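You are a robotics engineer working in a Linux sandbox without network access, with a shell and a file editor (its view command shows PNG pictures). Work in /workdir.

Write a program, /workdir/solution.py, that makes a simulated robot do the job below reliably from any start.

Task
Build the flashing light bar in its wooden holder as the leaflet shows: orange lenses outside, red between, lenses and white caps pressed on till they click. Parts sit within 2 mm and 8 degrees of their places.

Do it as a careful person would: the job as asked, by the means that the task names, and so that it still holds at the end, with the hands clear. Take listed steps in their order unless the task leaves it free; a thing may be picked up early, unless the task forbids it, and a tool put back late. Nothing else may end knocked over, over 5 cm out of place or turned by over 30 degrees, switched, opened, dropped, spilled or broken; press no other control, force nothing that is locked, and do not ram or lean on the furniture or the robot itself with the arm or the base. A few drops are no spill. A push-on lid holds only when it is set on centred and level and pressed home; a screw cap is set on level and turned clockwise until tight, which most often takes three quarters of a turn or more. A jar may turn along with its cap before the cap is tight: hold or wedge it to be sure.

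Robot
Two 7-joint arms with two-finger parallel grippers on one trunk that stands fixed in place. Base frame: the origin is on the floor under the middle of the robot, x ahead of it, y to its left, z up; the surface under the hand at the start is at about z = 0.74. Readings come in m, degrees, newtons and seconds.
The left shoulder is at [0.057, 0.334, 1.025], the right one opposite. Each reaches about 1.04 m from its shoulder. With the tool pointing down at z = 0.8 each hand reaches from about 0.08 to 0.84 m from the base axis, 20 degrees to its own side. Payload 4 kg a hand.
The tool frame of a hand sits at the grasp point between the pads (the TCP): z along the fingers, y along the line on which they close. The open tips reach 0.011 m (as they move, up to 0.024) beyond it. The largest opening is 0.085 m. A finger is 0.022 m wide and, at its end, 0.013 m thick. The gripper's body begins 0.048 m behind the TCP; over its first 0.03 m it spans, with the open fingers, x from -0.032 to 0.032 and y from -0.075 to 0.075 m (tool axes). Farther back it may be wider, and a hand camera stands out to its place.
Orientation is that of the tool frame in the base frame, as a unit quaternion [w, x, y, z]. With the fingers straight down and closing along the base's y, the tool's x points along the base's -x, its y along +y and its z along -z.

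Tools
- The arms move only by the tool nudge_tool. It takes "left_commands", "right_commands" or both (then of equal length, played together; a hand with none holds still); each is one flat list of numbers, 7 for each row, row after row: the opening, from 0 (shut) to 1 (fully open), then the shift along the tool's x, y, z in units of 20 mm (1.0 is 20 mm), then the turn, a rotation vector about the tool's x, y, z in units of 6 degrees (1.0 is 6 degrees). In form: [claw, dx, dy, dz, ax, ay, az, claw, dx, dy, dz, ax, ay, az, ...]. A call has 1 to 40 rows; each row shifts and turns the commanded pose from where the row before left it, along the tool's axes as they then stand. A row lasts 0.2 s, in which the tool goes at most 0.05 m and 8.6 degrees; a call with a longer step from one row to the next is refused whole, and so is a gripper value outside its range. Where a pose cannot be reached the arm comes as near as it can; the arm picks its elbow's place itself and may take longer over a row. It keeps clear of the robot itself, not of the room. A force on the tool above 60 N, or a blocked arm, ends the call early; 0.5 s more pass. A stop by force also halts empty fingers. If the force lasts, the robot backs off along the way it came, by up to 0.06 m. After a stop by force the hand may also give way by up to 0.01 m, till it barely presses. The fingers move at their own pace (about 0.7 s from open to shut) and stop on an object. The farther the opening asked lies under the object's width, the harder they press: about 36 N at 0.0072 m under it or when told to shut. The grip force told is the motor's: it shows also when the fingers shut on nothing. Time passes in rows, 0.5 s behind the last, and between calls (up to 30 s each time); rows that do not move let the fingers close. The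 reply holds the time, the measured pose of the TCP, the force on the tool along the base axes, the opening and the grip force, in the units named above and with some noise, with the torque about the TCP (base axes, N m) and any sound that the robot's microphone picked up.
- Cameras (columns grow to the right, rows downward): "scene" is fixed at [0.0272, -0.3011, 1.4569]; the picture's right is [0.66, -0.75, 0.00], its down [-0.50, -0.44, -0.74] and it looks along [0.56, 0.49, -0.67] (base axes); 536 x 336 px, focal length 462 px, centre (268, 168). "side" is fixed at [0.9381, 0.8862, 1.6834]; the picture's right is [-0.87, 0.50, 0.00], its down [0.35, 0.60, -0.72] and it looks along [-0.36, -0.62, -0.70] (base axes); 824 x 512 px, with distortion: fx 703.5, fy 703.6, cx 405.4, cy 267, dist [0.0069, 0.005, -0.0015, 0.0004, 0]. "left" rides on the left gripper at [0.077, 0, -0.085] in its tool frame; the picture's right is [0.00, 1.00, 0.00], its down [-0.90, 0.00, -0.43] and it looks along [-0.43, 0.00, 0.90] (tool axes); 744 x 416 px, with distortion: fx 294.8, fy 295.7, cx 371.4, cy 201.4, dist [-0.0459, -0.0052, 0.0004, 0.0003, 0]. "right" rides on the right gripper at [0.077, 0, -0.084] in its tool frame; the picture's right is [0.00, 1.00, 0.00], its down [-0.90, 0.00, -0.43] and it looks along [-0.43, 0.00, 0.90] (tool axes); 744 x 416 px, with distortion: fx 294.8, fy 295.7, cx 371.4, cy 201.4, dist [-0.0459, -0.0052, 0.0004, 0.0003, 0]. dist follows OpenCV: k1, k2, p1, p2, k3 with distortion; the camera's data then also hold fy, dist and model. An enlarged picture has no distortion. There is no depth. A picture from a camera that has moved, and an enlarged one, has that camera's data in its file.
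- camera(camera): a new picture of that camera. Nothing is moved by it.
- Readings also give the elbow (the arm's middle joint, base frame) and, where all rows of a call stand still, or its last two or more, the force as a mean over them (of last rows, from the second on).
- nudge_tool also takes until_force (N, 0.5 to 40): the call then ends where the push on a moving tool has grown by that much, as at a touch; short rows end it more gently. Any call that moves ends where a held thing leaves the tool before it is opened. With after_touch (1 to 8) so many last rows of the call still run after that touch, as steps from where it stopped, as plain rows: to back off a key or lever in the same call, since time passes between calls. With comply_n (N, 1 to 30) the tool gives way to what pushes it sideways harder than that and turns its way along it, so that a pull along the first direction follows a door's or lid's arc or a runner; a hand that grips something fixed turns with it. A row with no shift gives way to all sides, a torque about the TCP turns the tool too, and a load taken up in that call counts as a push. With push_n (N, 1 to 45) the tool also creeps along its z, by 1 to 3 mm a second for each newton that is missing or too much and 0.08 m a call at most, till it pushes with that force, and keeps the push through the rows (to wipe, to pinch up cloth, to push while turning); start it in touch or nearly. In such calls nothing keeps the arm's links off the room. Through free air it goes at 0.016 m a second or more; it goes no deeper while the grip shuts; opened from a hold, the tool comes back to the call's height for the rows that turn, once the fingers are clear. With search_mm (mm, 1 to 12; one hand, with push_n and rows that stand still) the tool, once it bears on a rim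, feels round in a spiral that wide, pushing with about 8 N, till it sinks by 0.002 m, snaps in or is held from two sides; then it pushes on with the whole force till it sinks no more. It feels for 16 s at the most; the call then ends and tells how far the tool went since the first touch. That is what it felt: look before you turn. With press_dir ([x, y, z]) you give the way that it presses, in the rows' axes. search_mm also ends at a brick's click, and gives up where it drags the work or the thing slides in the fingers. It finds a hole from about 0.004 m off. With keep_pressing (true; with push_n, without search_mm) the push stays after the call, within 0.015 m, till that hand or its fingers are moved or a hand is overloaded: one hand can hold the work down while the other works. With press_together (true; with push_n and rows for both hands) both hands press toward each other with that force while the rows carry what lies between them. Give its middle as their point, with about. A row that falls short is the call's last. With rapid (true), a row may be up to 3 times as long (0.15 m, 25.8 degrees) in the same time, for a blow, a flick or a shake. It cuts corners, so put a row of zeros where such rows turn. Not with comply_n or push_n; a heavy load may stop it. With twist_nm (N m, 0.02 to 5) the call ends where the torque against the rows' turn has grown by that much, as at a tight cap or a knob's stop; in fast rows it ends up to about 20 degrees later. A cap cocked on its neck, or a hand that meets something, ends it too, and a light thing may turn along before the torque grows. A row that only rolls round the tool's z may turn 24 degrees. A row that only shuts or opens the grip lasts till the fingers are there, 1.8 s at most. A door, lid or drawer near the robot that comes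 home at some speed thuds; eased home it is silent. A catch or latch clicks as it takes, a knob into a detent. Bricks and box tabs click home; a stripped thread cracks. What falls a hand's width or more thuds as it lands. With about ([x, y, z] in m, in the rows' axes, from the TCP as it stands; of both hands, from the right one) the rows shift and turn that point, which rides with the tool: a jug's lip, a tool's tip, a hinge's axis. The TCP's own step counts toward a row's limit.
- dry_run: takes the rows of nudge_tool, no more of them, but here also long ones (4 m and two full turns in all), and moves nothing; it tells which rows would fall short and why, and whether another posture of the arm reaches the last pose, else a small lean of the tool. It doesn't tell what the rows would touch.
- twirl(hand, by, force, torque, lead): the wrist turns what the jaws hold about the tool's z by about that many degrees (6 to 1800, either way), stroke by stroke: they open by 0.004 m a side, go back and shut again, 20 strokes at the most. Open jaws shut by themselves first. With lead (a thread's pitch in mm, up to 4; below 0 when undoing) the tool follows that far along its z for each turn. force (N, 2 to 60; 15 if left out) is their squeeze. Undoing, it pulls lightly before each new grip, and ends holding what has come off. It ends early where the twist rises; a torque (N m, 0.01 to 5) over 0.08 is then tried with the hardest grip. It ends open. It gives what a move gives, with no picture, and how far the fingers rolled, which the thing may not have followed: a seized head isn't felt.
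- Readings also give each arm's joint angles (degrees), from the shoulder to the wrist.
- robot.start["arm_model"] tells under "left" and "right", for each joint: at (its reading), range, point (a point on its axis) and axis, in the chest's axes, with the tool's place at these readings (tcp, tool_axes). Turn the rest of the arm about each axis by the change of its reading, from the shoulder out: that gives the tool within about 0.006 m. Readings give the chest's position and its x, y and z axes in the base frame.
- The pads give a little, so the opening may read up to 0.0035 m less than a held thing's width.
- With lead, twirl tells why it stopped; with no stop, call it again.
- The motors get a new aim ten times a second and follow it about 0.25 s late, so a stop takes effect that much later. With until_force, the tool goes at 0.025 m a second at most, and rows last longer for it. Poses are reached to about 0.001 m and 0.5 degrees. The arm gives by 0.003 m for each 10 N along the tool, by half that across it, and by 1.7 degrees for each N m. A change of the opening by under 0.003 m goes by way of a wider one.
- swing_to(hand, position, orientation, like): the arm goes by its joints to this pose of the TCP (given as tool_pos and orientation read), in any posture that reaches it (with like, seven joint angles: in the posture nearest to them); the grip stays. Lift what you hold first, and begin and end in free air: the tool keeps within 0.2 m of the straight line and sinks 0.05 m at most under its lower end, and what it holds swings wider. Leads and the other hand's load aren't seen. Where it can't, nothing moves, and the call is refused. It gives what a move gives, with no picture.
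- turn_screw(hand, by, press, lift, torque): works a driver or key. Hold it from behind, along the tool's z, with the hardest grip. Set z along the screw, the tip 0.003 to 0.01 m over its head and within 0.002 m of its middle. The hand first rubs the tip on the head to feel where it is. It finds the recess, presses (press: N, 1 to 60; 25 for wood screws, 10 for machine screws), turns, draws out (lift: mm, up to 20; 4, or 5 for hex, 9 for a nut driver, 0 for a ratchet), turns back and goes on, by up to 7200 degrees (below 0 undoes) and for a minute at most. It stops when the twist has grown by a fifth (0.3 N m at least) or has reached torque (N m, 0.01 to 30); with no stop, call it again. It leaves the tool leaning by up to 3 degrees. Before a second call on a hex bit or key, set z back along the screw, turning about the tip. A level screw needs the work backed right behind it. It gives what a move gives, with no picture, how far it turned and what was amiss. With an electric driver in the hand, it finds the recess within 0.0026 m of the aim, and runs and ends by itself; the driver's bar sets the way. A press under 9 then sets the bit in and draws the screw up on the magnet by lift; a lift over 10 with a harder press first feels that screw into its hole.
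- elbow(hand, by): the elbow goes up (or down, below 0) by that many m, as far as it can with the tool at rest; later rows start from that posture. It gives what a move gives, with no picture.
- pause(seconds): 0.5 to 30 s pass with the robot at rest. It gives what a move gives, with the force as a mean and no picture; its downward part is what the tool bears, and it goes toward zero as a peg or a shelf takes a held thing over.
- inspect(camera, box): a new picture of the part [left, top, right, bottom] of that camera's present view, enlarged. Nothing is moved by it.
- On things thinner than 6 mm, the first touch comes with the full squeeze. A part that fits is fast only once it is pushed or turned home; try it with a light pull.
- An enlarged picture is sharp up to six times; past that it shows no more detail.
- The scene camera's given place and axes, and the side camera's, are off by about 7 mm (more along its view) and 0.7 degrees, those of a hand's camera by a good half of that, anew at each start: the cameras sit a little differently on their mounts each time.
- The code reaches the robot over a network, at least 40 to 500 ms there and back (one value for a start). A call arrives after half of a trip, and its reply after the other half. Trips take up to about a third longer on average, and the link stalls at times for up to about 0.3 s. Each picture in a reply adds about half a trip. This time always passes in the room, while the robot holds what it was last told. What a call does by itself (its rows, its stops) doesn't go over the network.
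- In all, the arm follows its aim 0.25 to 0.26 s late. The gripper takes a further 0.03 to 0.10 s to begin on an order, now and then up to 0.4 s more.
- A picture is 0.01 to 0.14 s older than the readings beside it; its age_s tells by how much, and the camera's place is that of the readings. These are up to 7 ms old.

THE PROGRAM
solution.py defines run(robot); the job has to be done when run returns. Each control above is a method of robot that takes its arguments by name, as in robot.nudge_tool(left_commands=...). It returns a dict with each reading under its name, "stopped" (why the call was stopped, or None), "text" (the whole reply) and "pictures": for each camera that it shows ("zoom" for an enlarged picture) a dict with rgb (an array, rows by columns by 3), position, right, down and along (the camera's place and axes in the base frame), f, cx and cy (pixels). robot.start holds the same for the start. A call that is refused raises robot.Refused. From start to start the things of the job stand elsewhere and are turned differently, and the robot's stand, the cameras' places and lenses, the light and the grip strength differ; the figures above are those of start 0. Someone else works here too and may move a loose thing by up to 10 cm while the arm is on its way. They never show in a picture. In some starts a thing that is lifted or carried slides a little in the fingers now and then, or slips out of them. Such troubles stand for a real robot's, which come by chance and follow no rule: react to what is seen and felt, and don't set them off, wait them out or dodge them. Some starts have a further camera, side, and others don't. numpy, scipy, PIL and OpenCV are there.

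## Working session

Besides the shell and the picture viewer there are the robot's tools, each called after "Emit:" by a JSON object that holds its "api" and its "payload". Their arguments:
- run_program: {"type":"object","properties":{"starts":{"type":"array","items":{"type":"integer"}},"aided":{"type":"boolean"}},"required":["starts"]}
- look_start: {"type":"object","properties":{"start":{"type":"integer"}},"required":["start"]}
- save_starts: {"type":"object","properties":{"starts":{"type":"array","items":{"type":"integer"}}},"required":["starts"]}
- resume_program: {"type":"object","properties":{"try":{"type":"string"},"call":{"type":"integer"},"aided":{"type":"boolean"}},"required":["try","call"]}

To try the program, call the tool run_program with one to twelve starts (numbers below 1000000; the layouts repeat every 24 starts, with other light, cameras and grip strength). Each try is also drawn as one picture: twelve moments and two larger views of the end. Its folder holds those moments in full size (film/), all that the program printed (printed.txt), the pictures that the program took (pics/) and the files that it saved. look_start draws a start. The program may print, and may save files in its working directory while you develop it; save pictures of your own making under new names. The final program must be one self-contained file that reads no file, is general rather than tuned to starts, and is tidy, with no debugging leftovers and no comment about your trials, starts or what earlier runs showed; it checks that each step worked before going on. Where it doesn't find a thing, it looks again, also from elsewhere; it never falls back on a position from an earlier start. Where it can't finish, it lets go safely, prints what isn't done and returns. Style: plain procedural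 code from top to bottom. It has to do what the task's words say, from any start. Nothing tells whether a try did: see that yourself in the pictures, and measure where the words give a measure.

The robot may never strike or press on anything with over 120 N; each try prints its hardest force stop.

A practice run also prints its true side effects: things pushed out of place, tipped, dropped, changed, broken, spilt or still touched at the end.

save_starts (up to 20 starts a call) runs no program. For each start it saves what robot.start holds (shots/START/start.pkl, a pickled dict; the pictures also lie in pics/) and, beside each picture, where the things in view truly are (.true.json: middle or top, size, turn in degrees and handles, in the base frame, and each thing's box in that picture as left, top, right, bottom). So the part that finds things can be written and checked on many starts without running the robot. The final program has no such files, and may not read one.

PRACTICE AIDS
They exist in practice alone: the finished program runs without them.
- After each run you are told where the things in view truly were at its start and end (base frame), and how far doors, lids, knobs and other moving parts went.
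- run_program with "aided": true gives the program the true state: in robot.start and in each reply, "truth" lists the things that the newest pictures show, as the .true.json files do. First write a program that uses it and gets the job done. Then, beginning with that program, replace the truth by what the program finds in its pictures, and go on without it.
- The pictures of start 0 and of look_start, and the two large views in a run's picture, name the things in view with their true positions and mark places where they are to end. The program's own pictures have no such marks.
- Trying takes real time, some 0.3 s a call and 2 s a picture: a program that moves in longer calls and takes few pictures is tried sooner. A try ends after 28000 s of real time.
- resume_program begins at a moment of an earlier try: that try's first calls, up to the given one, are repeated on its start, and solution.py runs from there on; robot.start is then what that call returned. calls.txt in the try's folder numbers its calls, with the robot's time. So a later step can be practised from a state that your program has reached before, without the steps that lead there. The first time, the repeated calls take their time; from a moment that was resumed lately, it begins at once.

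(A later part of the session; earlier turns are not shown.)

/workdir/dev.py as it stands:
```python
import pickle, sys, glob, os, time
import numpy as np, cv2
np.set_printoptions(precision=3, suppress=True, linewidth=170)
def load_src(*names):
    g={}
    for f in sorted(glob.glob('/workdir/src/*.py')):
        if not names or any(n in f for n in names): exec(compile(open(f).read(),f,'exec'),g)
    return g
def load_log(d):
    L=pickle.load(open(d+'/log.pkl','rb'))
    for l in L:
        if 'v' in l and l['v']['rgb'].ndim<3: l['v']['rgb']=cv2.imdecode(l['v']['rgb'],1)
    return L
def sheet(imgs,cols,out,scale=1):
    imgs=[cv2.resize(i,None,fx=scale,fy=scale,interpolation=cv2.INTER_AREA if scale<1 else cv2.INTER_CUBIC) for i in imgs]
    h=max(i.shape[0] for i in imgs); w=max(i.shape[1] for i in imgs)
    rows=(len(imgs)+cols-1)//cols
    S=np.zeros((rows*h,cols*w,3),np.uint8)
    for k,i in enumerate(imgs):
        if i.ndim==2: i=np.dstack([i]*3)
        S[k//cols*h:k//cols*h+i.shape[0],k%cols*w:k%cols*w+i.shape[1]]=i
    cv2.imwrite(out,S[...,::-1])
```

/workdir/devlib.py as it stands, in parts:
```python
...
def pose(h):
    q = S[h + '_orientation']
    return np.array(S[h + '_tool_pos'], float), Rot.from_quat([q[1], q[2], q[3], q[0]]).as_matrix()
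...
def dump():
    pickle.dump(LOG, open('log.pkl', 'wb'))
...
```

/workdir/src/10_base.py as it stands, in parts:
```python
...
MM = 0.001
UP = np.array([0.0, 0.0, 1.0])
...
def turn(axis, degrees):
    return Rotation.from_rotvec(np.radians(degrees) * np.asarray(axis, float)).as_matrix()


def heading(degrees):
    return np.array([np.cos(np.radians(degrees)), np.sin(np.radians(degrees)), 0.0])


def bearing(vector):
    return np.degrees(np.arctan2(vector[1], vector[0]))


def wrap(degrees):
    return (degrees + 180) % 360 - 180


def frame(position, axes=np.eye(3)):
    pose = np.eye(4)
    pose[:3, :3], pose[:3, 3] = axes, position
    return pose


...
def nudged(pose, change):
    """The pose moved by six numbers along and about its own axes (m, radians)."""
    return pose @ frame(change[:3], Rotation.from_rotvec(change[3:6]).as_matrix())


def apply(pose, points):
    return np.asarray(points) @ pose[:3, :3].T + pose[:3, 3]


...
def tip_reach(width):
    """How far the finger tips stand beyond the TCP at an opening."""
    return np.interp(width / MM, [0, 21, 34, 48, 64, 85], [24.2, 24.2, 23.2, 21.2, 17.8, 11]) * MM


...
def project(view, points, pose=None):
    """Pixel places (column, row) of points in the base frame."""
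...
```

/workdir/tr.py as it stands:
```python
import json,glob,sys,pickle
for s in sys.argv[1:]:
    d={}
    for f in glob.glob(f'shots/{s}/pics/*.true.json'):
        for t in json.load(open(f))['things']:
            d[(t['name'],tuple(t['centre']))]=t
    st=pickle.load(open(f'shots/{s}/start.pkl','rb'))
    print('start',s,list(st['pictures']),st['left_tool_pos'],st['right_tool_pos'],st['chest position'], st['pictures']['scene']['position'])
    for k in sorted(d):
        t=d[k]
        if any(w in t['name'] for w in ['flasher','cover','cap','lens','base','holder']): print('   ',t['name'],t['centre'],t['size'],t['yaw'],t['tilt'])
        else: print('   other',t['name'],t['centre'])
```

View /workdir/tmp/a.png

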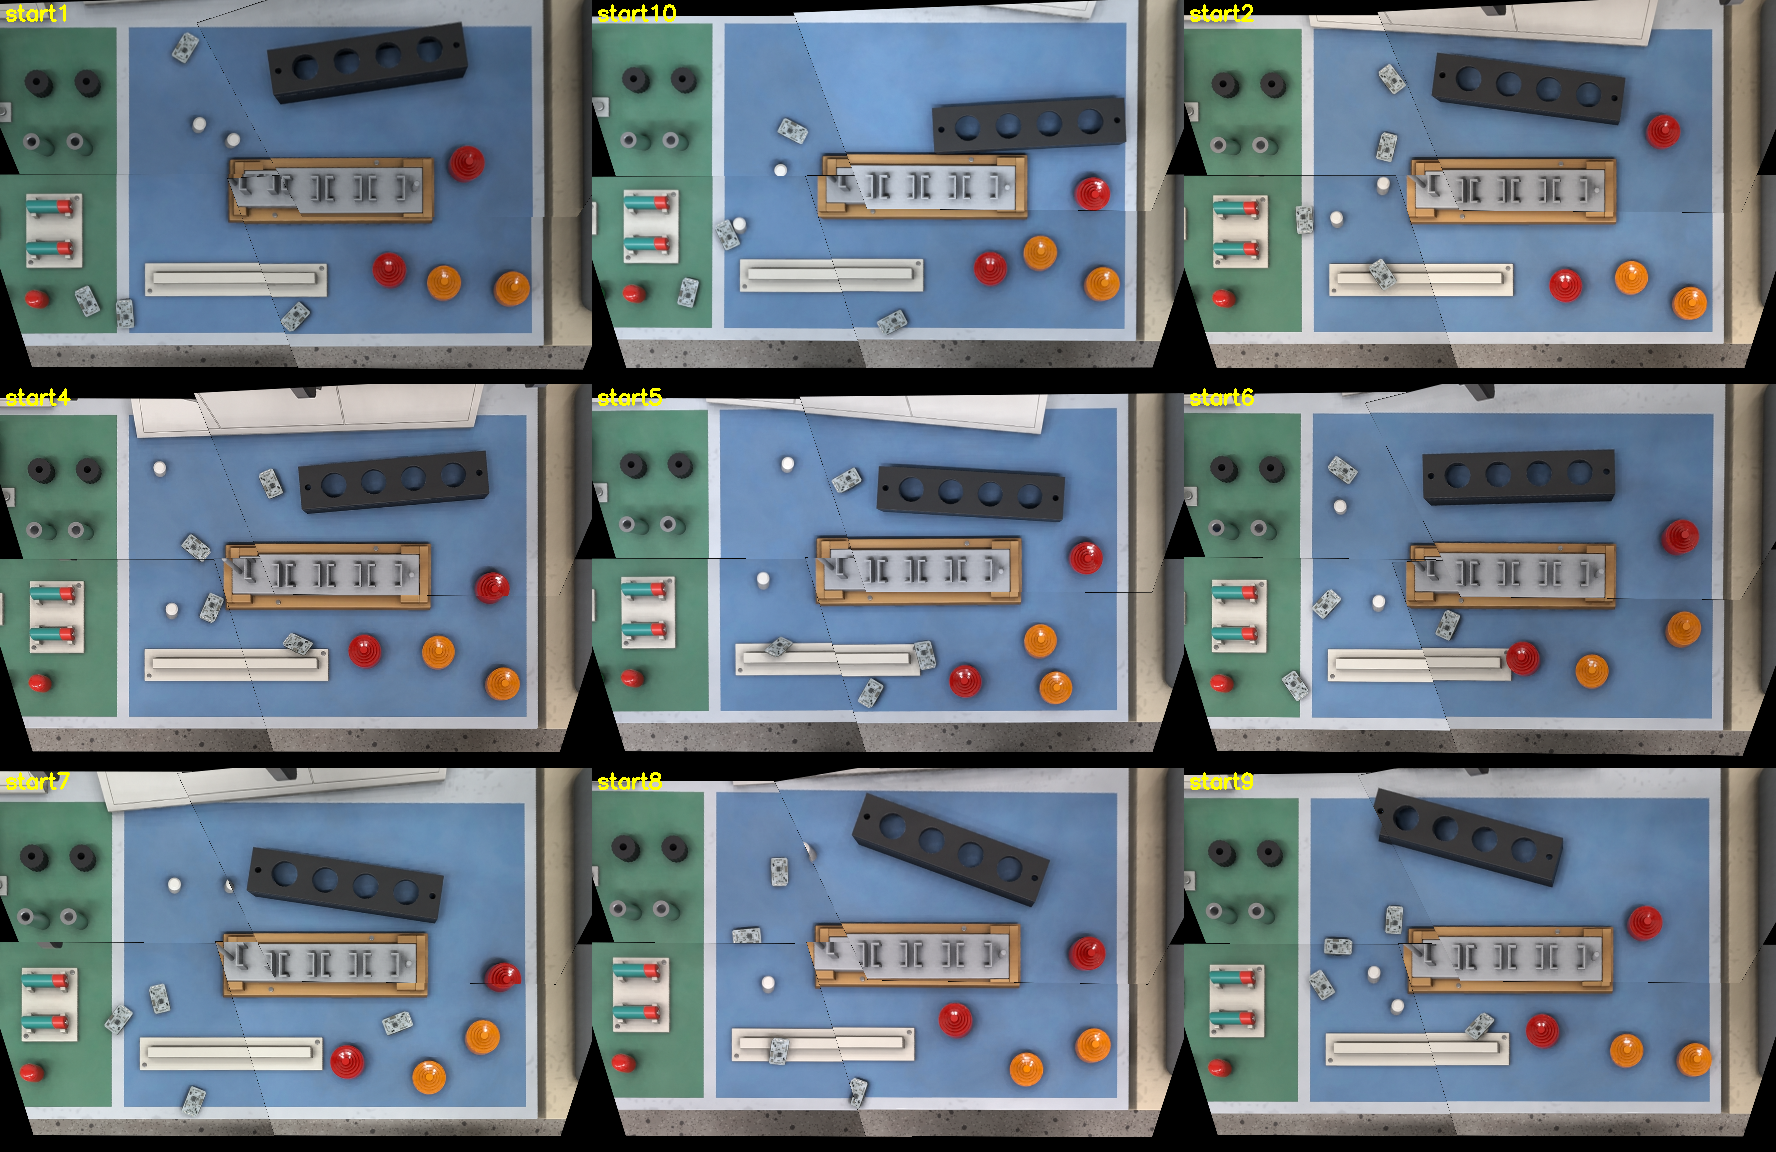

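View /workdir/start0/pics/000_side.png

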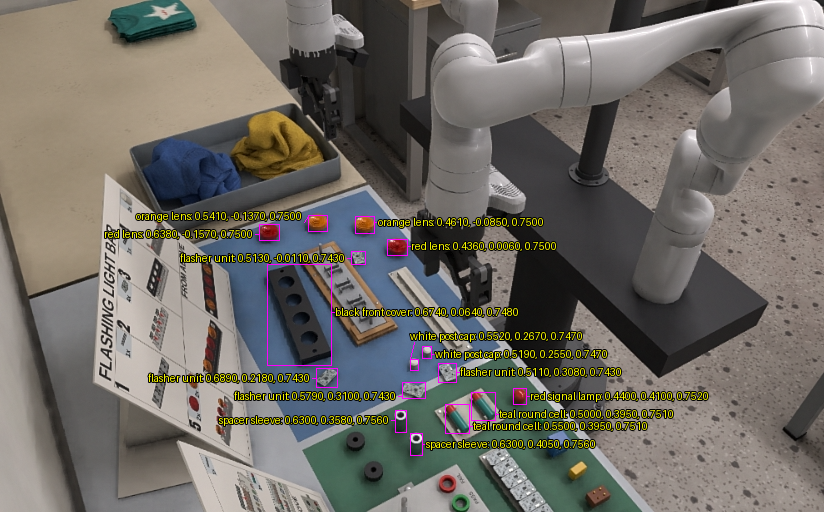

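```bash
cd /workdir && python3 tr.py 6 | head -30; python3 - <<'EOF'
from dev import *
import json
G=load_src('10_'); globals().update(G)
names=set()
for f in glob.glob('shots/*/pics/*.true.json'):
    T=json.load(open(f))
    T=T if isinstance(T,list) else T.get('things',T)
    for t in T:
        names.add(t['name'])
        if 'leaf' in t['name'] or 'rest' in t['name']: print(f,t)
print(names)
def rect(v,pose,hx,hy,px):
    xs,ys=np.meshgrid(np.arange(-hx,hx,px)+px/2,np.arange(-hy,hy,px)+px/2)
    q=project(v,apply(pose,np.stack([xs,-ys,0*xs],-1)*MM)).astype(np.float32)
    return cv2.remap(v['rgb'],q[...,0],q[...,1],cv2.INTER_CUBIC)
out=[]
for d in ['runs/011_start1']+sorted(glob.glob('runs/012*')):
    L=load_log(d)
    for l in [l for l in L if l['tag']=='flasher unit' and l['t']['tilt']==0][:2]:
        t=l['t']; P=frame(np.array(t['centre'])+[0,0,0.0023],turn(UP,t['yaw']))
        out.append(rect(l['v'],P,26,19,0.15))
print(t)
sheet(out,5,'tmp/a.png')
EOF
```

```text
start 6 ['scene', 'right', 'left', 'side'] [0.4407, 0.131, 1.0889] [0.5242, -0.3489, 1.0062] [0.0, 0.0001, 1.0248] [0.7875 0.3827 1.5711]
    black front cover [0.743, -0.105, 0.748] [0.226, 0.052, 0.016] -88.0 0
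    flasher unit [0.489, 0.174, 0.743] [0.034, 0.021, 0.006] -145.0 0
    flasher unit [0.563, -0.017, 0.743] [0.034, 0.021, 0.006] -24.0 0
    flasher unit [0.59, 0.137, 0.743] [0.034, 0.021, 0.006] -42.0 0
    flasher unit [0.757, 0.117, 0.743] [0.034, 0.021, 0.006] 54.0 0
   other grey back plate [0.625, -0.095, 0.763]
   other grey basket [0.67, -0.53, 0.77]
    orange lens [0.504, -0.195, 0.75] [0.039, 0.039, 0.02] -104.0 0
    orange lens [0.556, -0.304, 0.75] [0.039, 0.039, 0.02] -119.0 0
    red lens [0.519, -0.112, 0.75] [0.039, 0.039, 0.02] -119.0 0
    red lens [0.671, -0.298, 0.75] [0.039, 0.039, 0.02] 155.0 0
   other red signal lamp [0.49, 0.26, 0.752]
   other teal round cell [0.55, 0.245, 0.751]
    white post cap [0.59, 0.073, 0.747] [0.015, 0.015, 0.014] -89.0 0
    white post cap [0.711, 0.119, 0.747] [0.015, 0.015, 0.014] -55.0 0
   other yellow t-shirt [0.579, -0.525, 0.778]
{'spacer sleeve', 'red signal lamp', 'orange lens', 'black front cover', 'yellow t-shirt', 'white post cap', 'flasher unit', 'grey back plate', 'green signal lamp', 'blue relay', 'red lens', 'teal round cell', 'grey basket'}
{'name': 'flasher unit', 'centre': [0.644, 0.24, 0.743], 'size': [0.034, 0.021, 0.006], 'yaw': 33.0, 'tilt': 0, 'foot_top_z': [0.74, 0.746]}
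```

View /workdir/tmp/a.png

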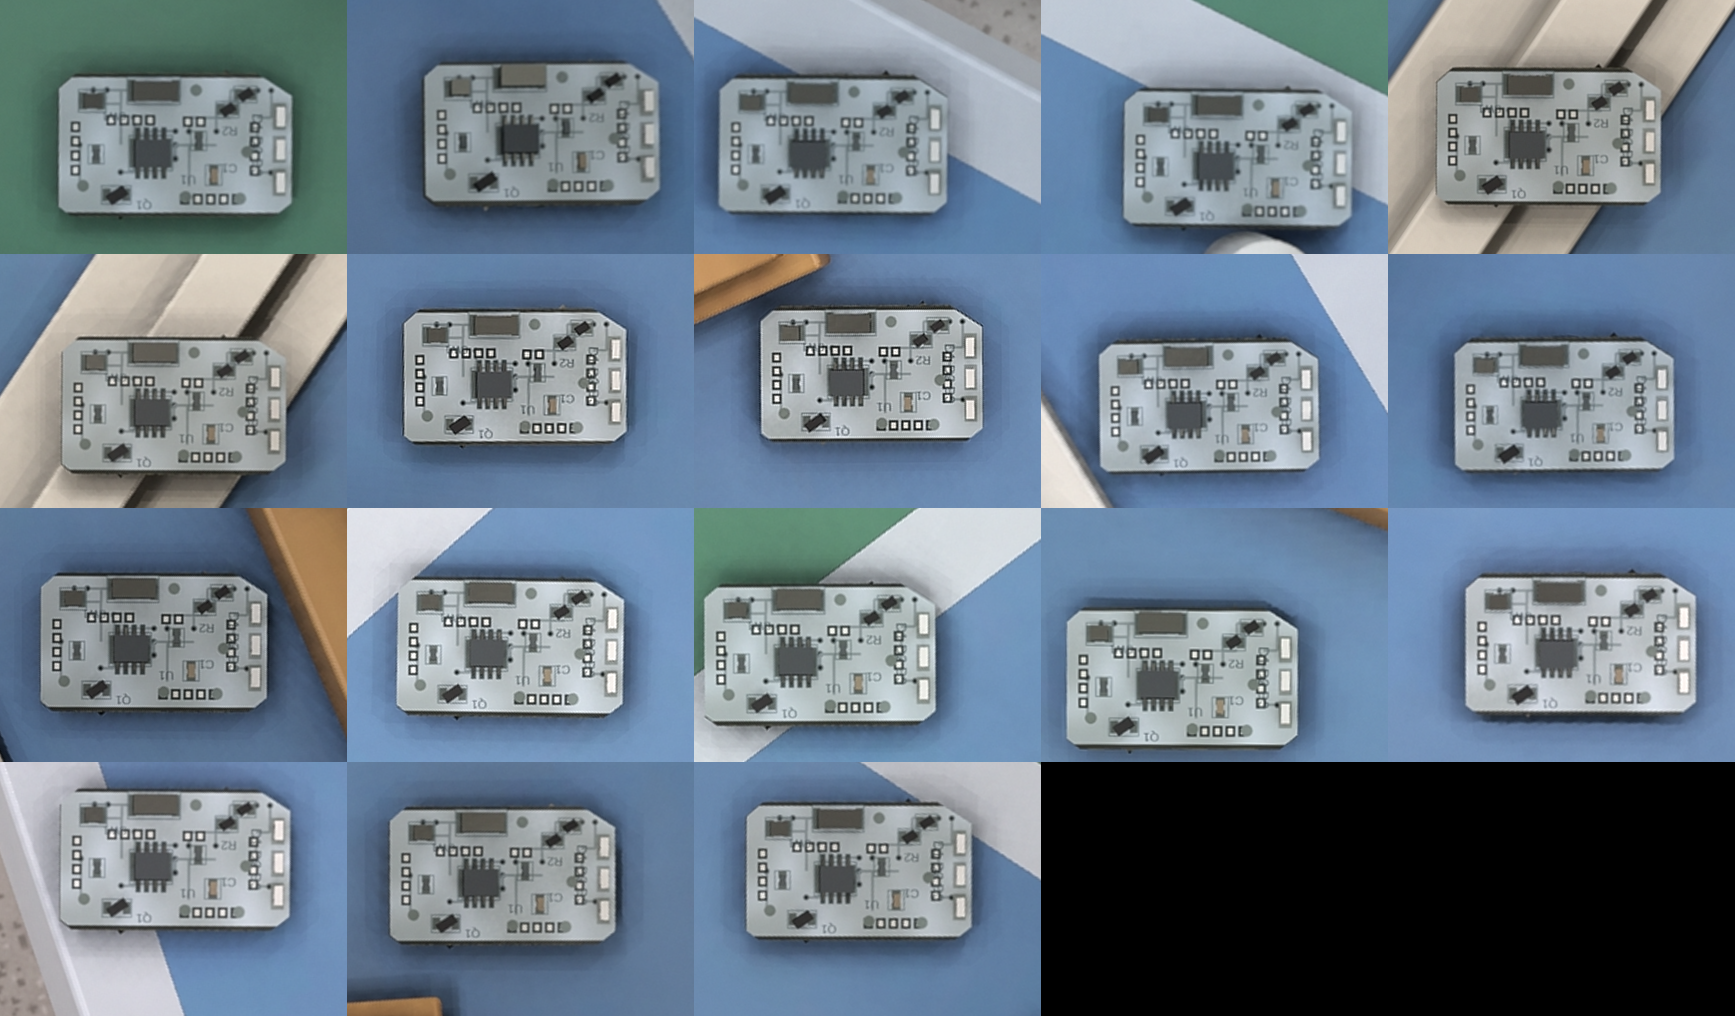

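```bash
cd /workdir && cat > src/20_outline.py <<'EOF'


# ---------------------------------------------------------------- outlines in pictures

def warm(rgb):
    return (rgb[..., 0] - rgb[..., 2]) / (rgb[..., 0] + rgb[..., 2] + 16)


def cool(rgb):
    return -warm(rgb)


def pale(rgb):
    return 0.6 * np.log(rgb.min(-1) + 24)


def dark(rgb):
    return -0.6 * np.log(rgb.max(-1) + 24)


def block(length, width, low, high):
    return np.array([[x * length / 2, y * width / 2, z] for x in (-1, 1) for y in (-1, 1)
                     for z in (low, high)]) * MM


def lathe(*rings):
    """Corners of a round thing, from (diameter, height) pairs in mm."""
    return np.array([heading(angle) * diameter / 2 + UP * z for diameter, z in rings
                     for angle in range(0, 360, 10)]) * MM


def finger_corners(width, side):
    """Corners of one finger in the tool's frame, from its tip up to its knuckle."""
    levels = ((0, 11, 0, 13), (18, 11, 0, 15), (36, 12, 0, 22), (56, 18, -4, 36))
    return np.array([[x * half * MM, side * (width / 2 + y * MM), tip_reach(width) - back * MM]
                     for back, half, *faces in levels for x in (-1, 1) for y in faces])


def hidden(view):
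    """The part of a hand camera's picture that the fingers cover."""
    if "hidden" not in view:
        view["hidden"] = np.zeros(view["rgb"].shape[:2], np.float32)
        for side in (-1, 1) if "tool" in view else ():
            corners = finger_corners(view["opening"], side)
            hull = cv2.convexHull(project(view, apply(view["tool"], corners)).astype(np.int32))
            cv2.fillConvexPoly(view["hidden"], hull, 1)
            cv2.polylines(view["hidden"], [hull], True, 1, int(view["f"] / 30))
    return view["hidden"]


def sample(image, pixels):
    return map_coordinates(image, [pixels[..., 1], pixels[..., 0]], order=1, cval=np.nan)


def channel(view, tone):
    if tone not in view:
        view[tone] = tone(view["rgb"].astype(np.float32))
        view[tone][hidden(view) > 0] = np.nan
    return view[tone]


def silhouette(view, pose, corners, count=120):
    """Points along a convex thing's outline as the camera sees it, and their outward directions."""
    local = apply(np.linalg.inv(view["pose"]) @ pose, corners)
    flat = (local[:, :2] / np.maximum(local[:, 2:], 1e-3)).astype(np.float32)
    ring = cv2.convexHull(flat * 1000, returnPoints=False)[:, 0]
    ring = corners[np.append(ring, ring[0])]
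    steps = np.diff(ring, axis=0)
    run = np.append(0, np.cumsum(np.linalg.norm(steps, axis=1)))
    places = (np.arange(count) + 0.5) / count * run[-1]
    side = np.searchsorted(run, places) - 1
    points = ring[side] + steps[side] * ((places - run[side]) / np.diff(run)[side])[:, None]
    outward = np.cross(steps[side], points - apply(np.linalg.inv(pose), view["pose"][:3, 3]))
    return points, outward / np.linalg.norm(outward, axis=1, keepdims=True)


def find_edges(view, pose, corners, tone, span):
    """Searches across the outline for the step in tone: outline points, planes seen, share seen."""
    points, outward = silhouette(view, pose, corners)
    eye = apply(np.linalg.inv(pose), view["pose"][:3, 3])
    along = np.cross(points - eye, outward)
    along /= np.linalg.norm(along, axis=1, keepdims=True)
    offsets, spacing = np.linspace(-span, span, 49, retstep=True)
    lines = points[:, None] + outward[:, None] * offsets[:, None]
    profiles = np.mean([sample(channel(view, tone), project(view, apply(pose, lines + along[:, None] * d)))
                        for d in np.linspace(-0.6, 0.6, 5) * MM], axis=0)
    blur = max(np.linalg.norm(eye) / view["f"] / spacing, 1.5)
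    steps = -gaussian_filter1d(profiles, blur, axis=1, order=1) * blur * 2.5
    visible = np.isfinite(steps).all(axis=1)
    steps[~visible] = 0
    peak = np.clip(steps.argmax(axis=1), 1, len(offsets) - 2)
    before, best, after = (steps[np.arange(len(peak)), peak + i] for i in (-1, 0, 1))
    found = (best > 0.05) & (best >= before) & (best >= after)
    offset = offsets[peak] + spacing / 2 * (before - after) / np.minimum(before - 2 * best + after, -1e-9)
    planes = np.cross(along, points + outward * offset[:, None] - eye) @ pose[:3, :3].T @ view["pose"][:3, :3]
    planes /= np.linalg.norm(planes, axis=1, keepdims=True)
    return points[found], planes[found], visible.sum()


def edge_misses(camera, pose, edges):
    """How far, in mm, the outline points lie from the planes in which they were seen."""
    points, planes, _ = edges
    return (apply(np.linalg.inv(camera) @ pose, points) * planes).sum(axis=1) / MM


def solve(misses, count, scale):
    """The change, in units of its expected size, that best removes the misses."""
    def loss(squares):
        soft = np.arange(len(squares)) >= count
        damped = 1 + squares * soft
        return np.array([np.where(soft, np.log(damped), squares), 1 / damped, -1.0 * soft / damped ** 2])
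    return least_squares(lambda x: np.append(x, misses(x) / scale), np.zeros(count), loss=loss, max_nfev=25).x


def fit_outline(views, pose, corners, tone, freedom, span):
    """Moves the pose till its outline fits; freedom is how far off it may be (mm, degrees)."""
    units = np.append(np.multiply(freedom[:3], MM), np.radians(freedom[3:]))
    fitted = pose
    for reach in (span, (span + 2) / 2, 2, 2):
        seen = [find_edges(view, fitted, corners, tone, reach * MM) for view in views]

        def misses(x):
            return np.concatenate([edge_misses(view["pose"], nudged(pose, x * units), edges)
                                   for view, edges in zip(views, seen)])
        change = solve(misses, 6, reach / 5)
        fitted = nudged(pose, change * units)
    return fitted, (abs(misses(change)) < 0.6).sum() / max(sum(edges[2] for edges in seen), 40)
EOF
cat > c1.py <<'EOF'
from dev import *
G=load_src('10_','20_'); globals().update(G)
def W(P,x): return nudged(P,np.r_[x[0]*MM,x[1]*MM,x[2]*MM,0,0,np.radians(x[3])])
names='hl hw hlo hhi pl pw plo phi'.split()
g0=np.array([256,80,0,8,226,52,8,14.])
def shapes(g): return block(*g[:4]),block(*g[4:])
allg=[];FIX={}
for d in ['runs/011_start1']+sorted(glob.glob('runs/012*')):
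  L=load_log(d); c=L[0]['c']
  for h in ('left','right'):
    V=[l['v'] for l in L if l['tag']=='cal' and l['h']==h]
    P=frame([c[0],c[1],0.74],turn(UP,-90))
    x=np.zeros(6+4+3+8)
    un=np.r_[[6*MM]*3,np.radians([0.6]*3)]
    t0=time.time()
    for span in (12,7,4,2.5,2):
        def poses(x): 
            H=W(P,x[6:10]*[10,10,3,3]); return H,W(H,np.r_[x[10],x[11],0,x[12]*0.5])
        H,Q=poses(x); g=g0+x[13:]*[3,3,.01,1,1,1,1,1]
        obs=[]
        for v in V:
            v['pose']=nudged(v['given'],x[:6]*un)
            e=find_edges(v,H,shapes(g)[0],warm,span*MM)
            obs.append((v,0,e))
            if span<5:
                e=find_edges(v,Q,shapes(g)[1],cool,span*MM); k=(abs(e[0][:,0])<84*MM)|((abs(e[0][:,1])<22*MM)&(e[0][:,2]>g[7]*MM-1e-5))
                obs.append((v,1,(e[0][k],e[1][k],0)))
        def f(x):
            PP=poses(x); g2=g0+x[13:]*[3,3,.01,1,1,1,1,1]; r=[]
            for v,k,e in obs:
                a,b=g[4*k:4*k+4],g2[4*k:4*k+4]; p=e[0].copy()
                p[:,0]*=b[0]/a[0]; p[:,1]*=b[1]/a[1]; p[:,2]=(b[2]+(p[:,2]/MM-a[2])*(b[3]-b[2])/(a[3]-a[2]))*MM
                r.append(edge_misses(nudged(v['given'],x[:6]*un),PP[k],(p,e[1],0)))
            return np.concatenate(r)
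        x=solve(f,len(x),span/6)
    H,Q=poses(x); g=g0+x[13:]*[3,3,.01,1,1,1,1,1]; allg.append(g)
    print(d[9:],h[0],'fix',np.round(np.r_[x[:3]*6,x[3:6]*.6],2),'H',np.round(x[6:10]*[10,10,3,3],2),'Q',np.round(x[10:13]*[1,1,.5],2),'med %.2f'%np.median(abs(f(x))),'%.1fs'%(time.time()-t0))
print(names,np.mean(allg,0),np.std(allg,0))
EOF
python3 c1.py
```

```text
start1 l fix [ 4.02 -3.04  6.37 -0.31 -0.09  0.11] H [-0.85 -0.42  2.19  0.08] Q [-0.02 -0.13  0.02] med 0.11 1.8s
start1 r fix [-0.    1.92  0.08 -0.02 -0.04  0.2 ] H [1.   0.79 2.11 0.  ] Q [-0.08 -0.15  0.01] med 0.11 1.5s
start10 l fix [ 2.73 -3.55  0.73  0.24  0.07  0.59] H [ 1.24  0.5   0.99 -0.81] Q [-0.09 -0.22  0.  ] med 0.13 1.6s
start10 r fix [ 1.51 -2.16 -4.93  0.03 -0.15  0.39] H [-0.41 -0.34  0.61 -0.37] Q [ 0.   -0.26 -0.03] med 0.09 2.2s
start2 l fix [ 2.71  2.03 -0.42 -0.03 -0.23 -0.01] H [ 0.22  1.38  1.89 -0.06] Q [ 0.03 -0.23  0.01] med 0.12 1.9s
start2 r fix [-2.86  0.85 -3.12  0.06  0.3  -0.62] H [ 0.48 -0.17  0.16  0.4 ] Q [-0.08 -0.22  0.02] med 0.10 1.5s
start4 l fix [ 0.71  1.06 -3.89 -0.18 -0.05  0.08] H [-0.36 -0.69  2.34 -0.18] Q [-0.02 -0.23  0.01] med 0.10 1.8s
start4 r fix [ 0.73 -1.09  4.78 -0.08  1.07 -0.94] H [-0.72  1.17  0.62  0.86] Q [ 0.08 -0.22  0.01] med 0.17 1.5s
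start5 l fix [-1.35 -1.72 -5.82  0.24 -0.06  0.62] H [ 0.04  1.3   1.04 -0.28] Q [ 0.   -0.2   0.02] med 0.13 1.5s
start5 r fix [-1.72  1.82 -5.7   0.05  0.19  0.29] H [ 1.55 -0.09  1.42 -0.02] Q [-0.09 -0.15  0.01] med 0.11 1.7s
start6 l fix [0.02 2.25 1.65 0.31 0.04 0.14] H [-0.08 -1.16  1.55 -0.53] Q [ 0.02 -0.2   0.02] med 0.13 1.3s
start6 r fix [ 3.21  0.32  0.11 -0.37 -0.17  0.18] H [-0.29  1.03  1.94 -0.27] Q [-0.02 -0.18  0.01] med 0.12 1.6s
start7 l fix [-2.17  3.22  6.83 -0.34 -0.28  0.2 ] H [-0.95 -0.64  1.21 -0.3 ] Q [ 0.03 -0.22 -0.01] med 0.13 1.5s
start7 r fix [-1.89 -2.07 -1.42  0.25  0.5  -0.35] H [-0.51  1.36  0.57  0.54] Q [ 0.01 -0.2   0.01] med 0.10 2.0s
start8 l fix [-0.74 -1.33  2.13  0.35 -0.27 -0.55] H [-1.28  0.24  2.81  0.21] Q [ 0.02 -0.18  0.02] med 0.11 1.5s
start8 r fix [-1.4  -0.51 -6.55  0.38  0.45  0.32] H [0.92 0.88 1.53 0.4 ] Q [ 0.04 -0.21 -0.  ] med 0.14 1.5s
start9 l fix [-1.09  0.56  0.42 -0.25 -0.15  0.22] H [-0.96 -0.05  1.48 -0.38] Q [ 0.08 -0.25  0.02] med 0.11 1.5s
start9 r fix [-2.75 -1.39  4.72  0.18  0.11 -0.47] H [0.17 1.75 0.09 0.32] Q [-0.03 -0.2   0.02] med 0.09 1.5s
['hl', 'hw', 'hlo', 'hhi', 'pl', 'pw', 'plo', 'phi'] [255.017  80.367   0.001   5.624 225.124  52.174   7.997  11.511] [0.708 0.182 0.    0.505 0.572 0.169 0.141 0.407]
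```

```bash
cd /workdir && python3 - <<'EOF'
from dev import *
L=load_log('runs/012_start4')
V=[l['v'] for l in L if l['tag']=='cal' and l['h']=='left']
F=[l['v'] for l in L if l['tag']=='flasher unit']
sheet([V[0]['rgb'][200:330,190:420],V[3]['rgb'][95:225,35:265],V[3]['rgb'][200:330,490:720],V[2]['rgb'][50:180,30:260],V[1]['rgb'][220:350,260:490],F[1]['rgb'][100:230,70:300]],2,'tmp/a.png',3.5)
EOF
```

```text
(no output)
```

View /workdir/tmp/a.png

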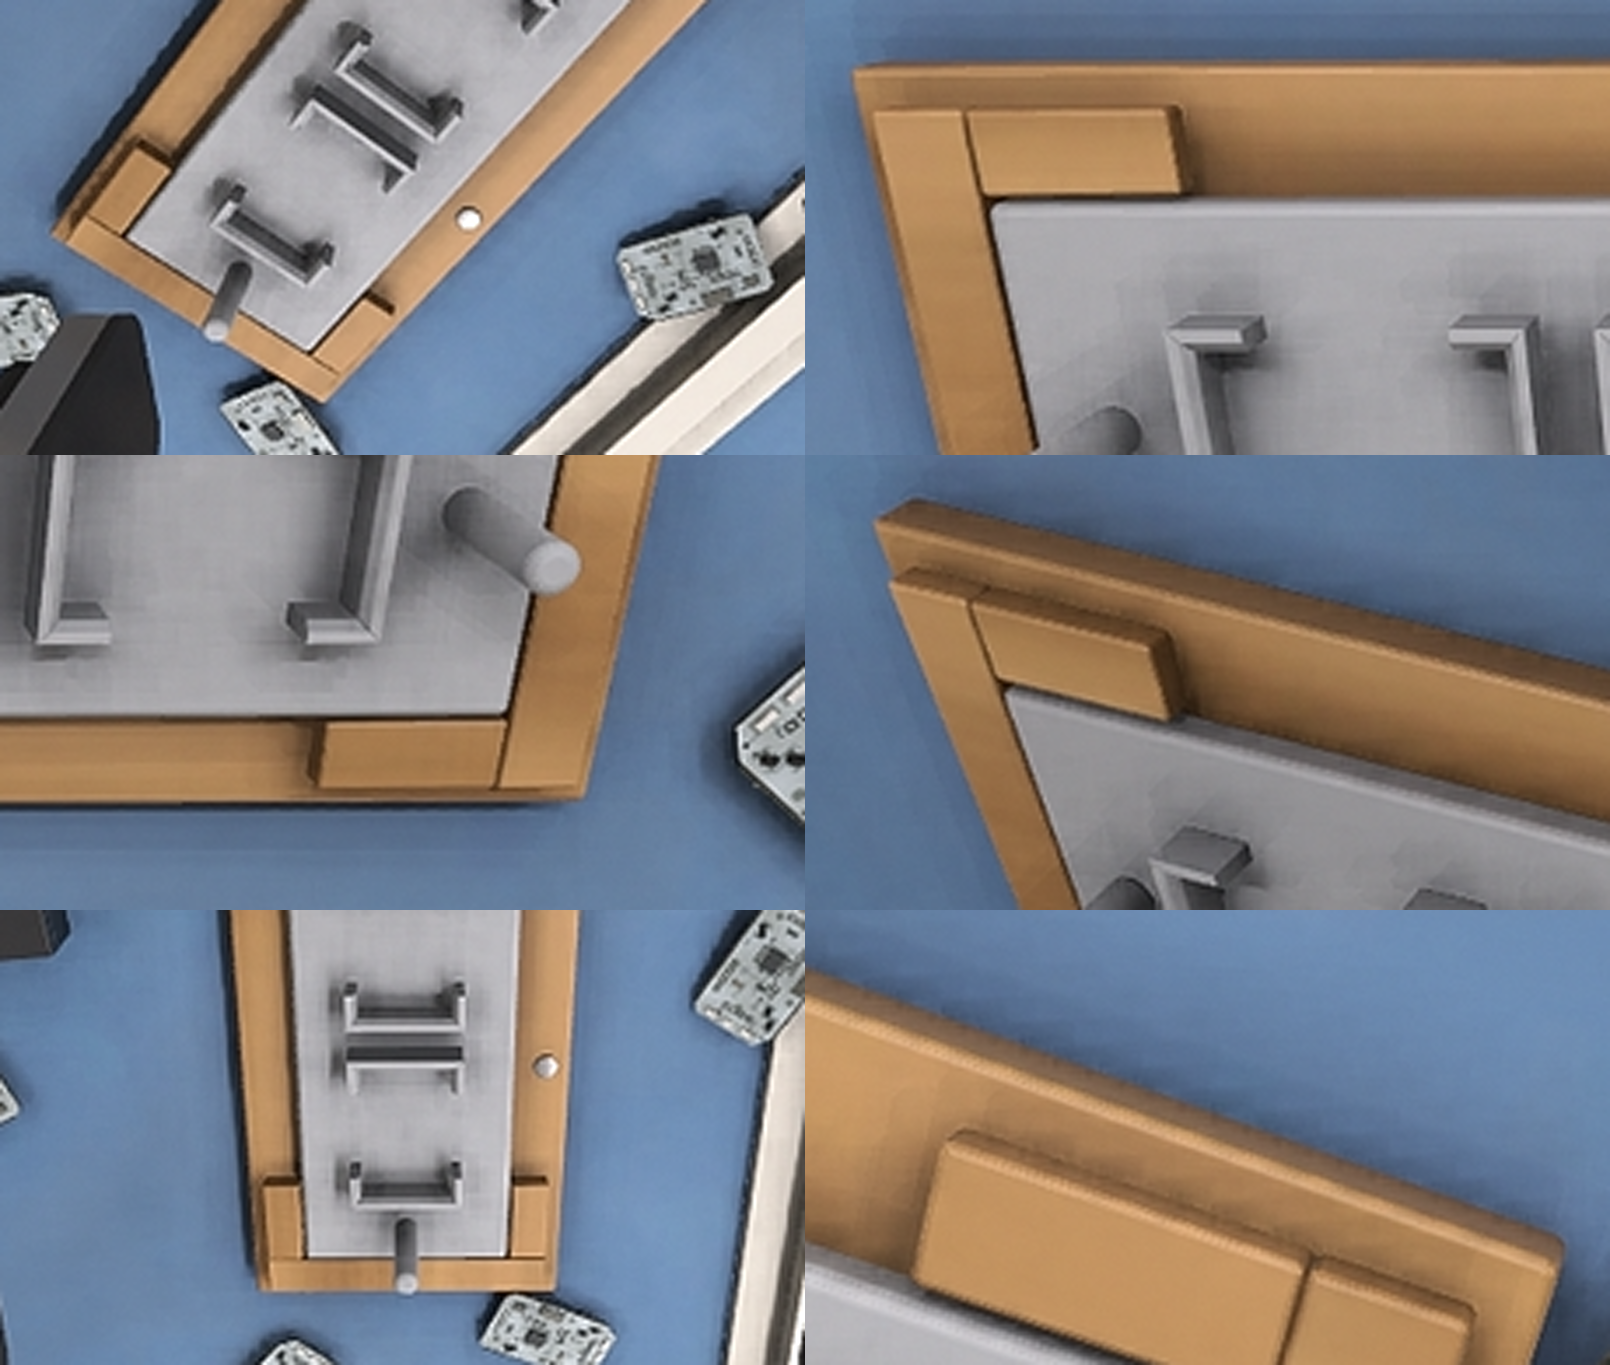

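```bash
cd /workdir && cat > c2.py <<'EOF'
from dev import *
G=load_src('10_','20_'); globals().update(G)
def W(P,x): return nudged(P,np.r_[x[0]*MM,x[1]*MM,x[2]*MM,0,0,np.radians(x[3])])
def bevel(l,w,lo,hi,b): return np.vstack([block(l,w,lo+b,hi-b),block(l-2*b,w-2*b,lo,hi)])
b=float(sys.argv[1])
HOLD=np.vstack([bevel(256,80,0,8,b),bevel(247,73,8,13,b)]); PL=bevel(226,52,8,14,b)
res=[];Z=[];out={}
for d in ['runs/011_start1']+sorted(glob.glob('runs/012*')):
  L=load_log(d); c=L[0]['c']
  for h in ('left','right'):
    V=[l['v'] for l in L if l['tag']=='cal' and l['h']==h]
    P=frame([c[0],c[1],0.74],turn(UP,-90))
    x=np.zeros(6+4+3)
    un=np.r_[[6*MM]*3,np.radians([0.6]*3)]
    for span in (12,7,4,2.5,2):
        def poses(x): 
            H=W(P,x[6:10]*[10,10,3,3]); return H,W(H,np.r_[x[10],x[11],0,x[12]*0.5]*0.3)
        H,Q=poses(x); obs=[]
        for v in V:
            v['pose']=nudged(v['given'],x[:6]*un)
            obs.append((v,0,find_edges(v,H,HOLD,warm,span*MM)))
            if span<5:
                e=find_edges(v,Q,PL,cool,span*MM); k=(abs(e[0][:,0])<84*MM)|((abs(e[0][:,1])<22*MM)&(e[0][:,2]>12*MM))
                obs.append((v,1,(e[0][k],e[1][k],0)))
        def f(x):
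            PP=poses(x)
            return np.concatenate([edge_misses(nudged(v['given'],x[:6]*un),PP[k],e) for v,k,e in obs])
        x=solve(f,len(x),span/6)
    H,Q=poses(x); Z.append(np.r_[x[6:10]*[10,10,3,3],x[10:13]*[.3,.3,.15],np.median(abs(f(x))),x[:6]*[6,6,6,.6,.6,.6]])
    out[d,h]=(x[:6]*un,H,Q)
    for v,k,e in obs:
        i=[j for j,u in enumerate(V) if u is v][0]
        m=edge_misses(nudged(v['given'],x[:6]*un),(H,Q)[k],e); p=e[0]/MM
        cen=apply(np.linalg.inv(v['pose'])@(H,Q)[k],[0,0,.008]); sg=-np.sign(e[1]@cen)
        for pp,mm in zip(p,m*sg):
            end=abs(pp[1])<(33,23)[k]
            res.append((i,k,int(end),int(np.sign(pp[0] if end else pp[1])),round(pp[2]),mm))
print(np.mean(Z,0),np.std(Z,0),sep='\n')
res=np.array(res)
for key in np.unique(res[:,:5],axis=0):
    m=res[(res[:,:5]==key).all(1),5]
    if len(m)>60 and len(sys.argv)>2: print(key.astype(int),len(m),'%.2f %.2f'%(np.median(m),np.median(abs(m-np.median(m)))))
pickle.dump(out,open('tmp/cal.pkl','wb'))
EOF
python3 c2.py 0.3; python3 c2.py 1.0; python3 c2.py 0.6 v
```

```text
[-0.034  0.386 -0.388  0.047 -0.004 -0.091  0.005  0.174 -0.062 -0.713 -1.421 -0.152  0.09  -0.04 ]
[0.815 0.859 0.727 0.571 0.065 0.037 0.02  0.026 2.145 1.916 3.881 0.228 0.392 0.536]
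[-0.05   0.256 -0.376  0.001  0.003 -0.083  0.006  0.131  0.045 -0.391 -0.52  -0.     0.056 -0.001]
[0.76  0.857 0.631 0.387 0.066 0.023 0.014 0.031 2.278 1.836 3.877 0.245 0.382 0.373]
[-0.04   0.329 -0.453  0.028 -0.003 -0.089  0.007  0.145 -0.036 -0.664 -1.    -0.101  0.08  -0.022]
[0.794 0.859 0.671 0.504 0.049 0.028 0.019 0.024 2.214 1.876 3.875 0.235 0.406 0.458]
[ 0  0  0 -1  1] 90 0.06 0.05
[ 0  0  0 -1  7] 770 -0.25 0.08
[0 0 0 1 1] 85 -0.50 0.10
[0 0 0 1 7] 690 -0.49 0.10
[ 0  0  1 -1  7] 163 0.02 0.12
[0 0 1 1 7] 153 0.03 0.09
[ 0  1  0 -1  9] 72 0.08 0.02
[ 0  1  0 -1 13] 577 -0.09 0.07
[0 1 0 1 9] 540 -0.10 0.08
[ 0  1  0  1 13] 109 0.13 0.07
[ 0  1  1 -1 13] 149 0.10 0.09
[ 0  1  1  1 13] 142 0.09 0.08
[ 1  0  0 -1  1] 90 0.06 0.03
[ 1  0  0 -1  7] 739 -0.25 0.08
[1 0 0 1 7] 736 -0.47 0.12
[ 1  0  0  1 13] 87 1.22 0.04
[ 1  0  1 -1  7] 108 -0.04 0.08
[1 0 1 1 7] 108 -0.03 0.08
[ 1  1  0 -1  9] 108 0.13 0.05
[ 1  1  0 -1 13] 555 -0.24 0.09
[ 1  1  0  1 13] 591 -0.19 0.09
[ 1  1  0  1 14] 70 0.13 0.05
[ 1  1  1 -1 13] 145 0.02 0.09
[ 1  1  1  1 13] 135 0.03 0.07
[ 2  0  0 -1  1] 720 0.04 0.03
[ 2  0  0 -1  7] 106 -0.18 0.07
[2 0 0 1 7] 106 -0.49 0.10
[ 2  0  0  1 13] 665 1.12 0.11
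[ 2  0  1 -1  7] 108 0.02 0.07
[ 2  0  1 -1 13] 88 -0.05 0.06
[2 0 1 1 7] 108 0.07 0.08
[ 2  0  1  1 13] 88 -0.03 0.08
[ 2  1  0 -1  9] 576 0.15 0.04
[ 2  1  0 -1 13] 74 -0.20 0.07
[ 2  1  0  1 13] 217 0.02 0.08
[ 2  1  0  1 14] 428 0.09 0.05
[ 2  1  1 -1 13] 89 0.07 0.08
[ 2  1  1  1 13] 116 0.10 0.13
[ 3  0  0 -1  1] 720 0.02 0.05
[ 3  0  0 -1  7] 128 -0.26 0.17
[3 0 0 1 7] 830 -0.03 0.08
[ 3  0  1 -1  7] 201 0.22 0.13
[3 0 1 1 7] 201 0.10 0.10
[ 3  1  0 -1  9] 576 0.05 0.03
[ 3  1  0 -1 13] 72 -0.16 0.07
[3 1 0 1 9] 72 -0.11 0.08
[ 3  1  0  1 13] 576 0.13 0.04
[ 3  1  1 -1 13] 127 0.19 0.09
[ 3  1  1  1 13] 128 0.12 0.07
```

```bash
cd /workdir && cat > c3.py <<'EOF'
from dev import *
G=load_src('10_','20_'); globals().update(G)
HOLD=block(255.2,80.4,1.2,6.9); PL=block(225.2,52.2,9.2,12.8)
un=np.r_[[5*MM]*3,np.radians([0.5]*3),10*MM,10*MM,1.5*MM,0,0,np.radians(3)]
def cal(V,P):
    x=np.zeros(12)
    for span in (12,7,4,2,2):
        H=nudged(P,(x*un)[6:]); obs=[]
        for v in V:
            v['pose']=nudged(v['given'],(x*un)[:6])
            obs.append((v,find_edges(v,H,HOLD,warm,span*MM)))
            if span<5: obs.append((v,find_edges(v,H,PL,cool,span*MM)))
        def f(x):
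            H=nudged(P,(x*un)[6:]); F=nudged(np.eye(4),(x*un)[:6])
            return np.concatenate([edge_misses(v['given']@F,H,e) for v,e in obs])
        x=solve(f,len(x),span/5)
    return (x*un)[:6],nudged(P,(x*un)[6:]),(abs(f(x))<.6).mean()
def inhand(v,fix):
    m=np.linalg.inv(v['tool'])@v['given']
    return apply(nudged(m,fix)@np.linalg.inv(m),[0,0,0.02])/MM-[0,0,20]
out={};R={}
for d in ['runs/011_start1']+sorted(glob.glob('runs/012*')):
  L=load_log(d); c=L[0]['c']
  for h in ('left','right'):
    V=[l['v'] for l in L if l['tag']=='cal' and l['h']==h]
    P=frame([c[0],c[1],0.74],turn(UP,-90))
    fix,H,q=cal(V,P); out[d,h]=(fix,H)
    print(d[9:],h[0],np.round(np.r_[fix[:3]/MM,np.degrees(fix[3:])],2),(H[:3,3]-P[:3,3])/MM,'%.2f'%wrap(bearing(H[:,0])+90),'q %.2f'%q)
    for S in ((0,2,3),(0,1,2),(0,2),(1,2,3),(0,3),(0,1,3)):
        f2,H2,_=cal([V[i] for i in S],P)
        R.setdefault(S,[]).append(np.r_[(H2[:3,3]-H[:3,3])/MM,wrap(bearing(H2[:,0])-bearing(H[:,0])),inhand(V[0],f2)-inhand(V[0],fix)])
for S in R: print(S,np.mean(R[S],0),np.std(R[S],0))
pickle.dump(out,open('tmp/cal.pkl','wb'))
EOF
python3 c3.py
```

```text
start1 l [ 3.3  -2.84  5.32 -0.35  0.02  0.27] [-0.364  0.937  0.647] -0.02 q 0.94
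start1 r [ 0.43  1.9  -0.26 -0.05 -0.11  0.13] [ 0.777 -0.998  0.815] 0.05 q 0.95
start10 l [ 1.64 -2.81 -0.08  0.35  0.36  0.31] [ 0.402 -1.198  0.46 ] -0.44 q 0.93
start10 r [ 2.01 -1.99 -3.87  0.11 -0.23  0.3 ] [-0.446  0.409  0.023] -0.30 q 0.92
start2 l [ 2.22  2.37 -1.2  -0.   -0.11 -0.06] [ 1.271 -0.224  0.879] 0.03 q 0.94
start2 r [-2.06  1.33 -2.99  0.13  0.11 -0.5 ] [-0.267 -0.472 -0.083] 0.24 q 0.95
start4 l [ 0.15  1.38 -4.2  -0.14  0.07  0.04] [-0.766  0.385  1.4  ] -0.09 q 0.93
start4 r [ 1.98 -0.77  2.93 -0.16  0.8  -0.89] [ 1.148  0.554 -0.517] 0.73 q 0.95
start5 l [-2.16 -1.32 -6.6   0.26  0.12  0.56] [ 1.245 -0.016  0.09 ] -0.17 q 0.96
start5 r [-1.21  1.94 -5.4   0.06  0.09  0.25] [-0.132 -1.534  0.554] -0.00 q 0.96
start6 l [-0.72  2.26  0.95  0.25  0.17  0.19] [-1.2    0.165  0.348] -0.51 q 0.95
start6 r [ 3.85  0.46 -1.08 -0.41 -0.29  0.15] [0.979 0.238 0.662] -0.28 q 0.95
start7 l [-2.63  3.52  6.67 -0.3  -0.19  0.19] [-0.736  0.924  0.15 ] -0.26 q 0.94
start7 r [-0.99 -1.78 -2.15  0.24  0.3  -0.28] [ 1.289  0.431 -0.328] 0.43 q 0.95
start8 l [-1.15 -1.57  1.78  0.25 -0.22 -0.41] [0.208 1.334 1.263] 0.11 q 0.95
start8 r [-0.49 -0.46 -7.4   0.31  0.28  0.23] [ 0.828 -1.01   0.263] 0.43 q 0.95
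start9 l [-1.49  0.77  0.32 -0.24 -0.07  0.23] [-0.177  0.95   0.49 ] -0.35 q 0.94
start9 r [-1.94 -0.95  5.12  0.26 -0.08 -0.37] [ 1.667 -0.172 -0.277] 0.17 q 0.94
(0, 2, 3) [ 0.007  0.004 -0.225  0.031  0.117  0.018  0.155] [0.032 0.029 0.217 0.159 0.152 0.109 0.248]
(0, 1, 2) [-0.144  0.021  0.582 -0.032 -0.156 -0.014 -0.418] [0.168 0.228 0.727 0.172 0.203 0.149 0.704]
(0, 2) [-0.046 -0.025 -0.372 -0.039  0.232  0.003  0.459] [0.157 0.169 0.582 0.304 0.181 0.158 0.598]
(1, 2, 3) [-0.044  0.005 -0.102  0.016  0.105 -0.006  0.063] [0.11  0.079 0.2   0.139 0.237 0.194 0.223]
(0, 3) [ 0.046 -0.018 -0.394 -0.017  0.365  0.042  0.258] [0.037 0.111 0.602 0.364 0.265 0.173 0.591]
(0, 1, 3) [ 0.039 -0.024 -0.527 -0.17   0.046 -0.043  0.502] [0.03  0.066 0.523 0.375 0.13  0.297 0.514]
```

```bash
cd /workdir && cat > f1.py <<'EOF'
from dev import *
G=load_src('10_','20_'); globals().update(G)
CAL=pickle.load(open('tmp/cal.pkl','rb'))
def rect(v,pose,hx,hy,px):
    xs,ys=np.meshgrid(np.arange(-hx,hx,px)+px/2,np.arange(-hy,hy,px)+px/2)
    q=project(v,apply(pose,np.stack([xs,-ys,0*xs],-1)*MM)).astype(np.float32)
    return cv2.remap(v['rgb'],q[...,0],q[...,1],cv2.INTER_CUBIC)
TOP=np.array([[17,-8.3,0],[15,-10.3,0],[-15,-10.3,0],[-17,-8.3,0],[-17,8.3,0],[-15,10.3,0],[13.2,10.3,0],[17,7.5,0]])*MM
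out=[];E=[];POS=[]
for d in ['runs/011_start1']+sorted(glob.glob('runs/012*')):
    L=load_log(d); fix,H=CAL[d,'left']; c=L[0]['c']; off=H[:3,3]-[c[0],c[1],.74]
    for l in [l for l in L if l['tag']=='flasher unit' and l['t']['tilt']==0]:
        v=l['v']; v['pose']=nudged(v['given'],fix)
        t=l['t']; P=frame(np.array(t['centre'])+[0,0,0.0023]+off,turn(UP,t['yaw']))
        Q,q=fit_outline([v],P,TOP,pale,[3,3,.01,.01,.01,3],3)
        Q2,q2=fit_outline([v],Q,TOP,pale,[3,3,10,.01,.01,3],2)
        e=np.r_[(Q[:3,3]-P[:3,3])/MM,wrap(bearing(Q[:,0])-t['yaw']),q,(Q2[2,3]-Q[2,3])/MM]; 
        if q>0.85: out.append(rect(v,Q,19,12.5,0.04)); E.append(e)
print(len(E),np.mean(E,0),np.std(E,0))
A=np.mean(out,0).astype(np.uint8); np.save('tmp/avg.npy',A)
A=cv2.resize(A,None,fx=1.6,fy=1.6)
for x in range(-18,19,2):
    X=int((x+19)*40); cv2.line(A,(X,0),(X,1000),(255,0,0) if x==0 else (255,255,0),1); cv2.putText(A,str(x),(X+2,14),0,0.5,(255,255,255),1)
for y in range(-12,13,2):
    Y=int((12.5-y)*40); cv2.line(A,(0,Y),(1600,Y),(255,0,0) if y==0 else (255,255,0),1); cv2.putText(A,str(y),(2,Y-2),0,0.5,(255,255,255),1)
sheet([A],1,'tmp/a.png')
EOF
python3 f1.py
```

```text
2 [ 0.047  0.021 -0.001  0.151  0.938 -3.37 ] [0.404 0.512 0.    0.437 0.054 0.141]
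```

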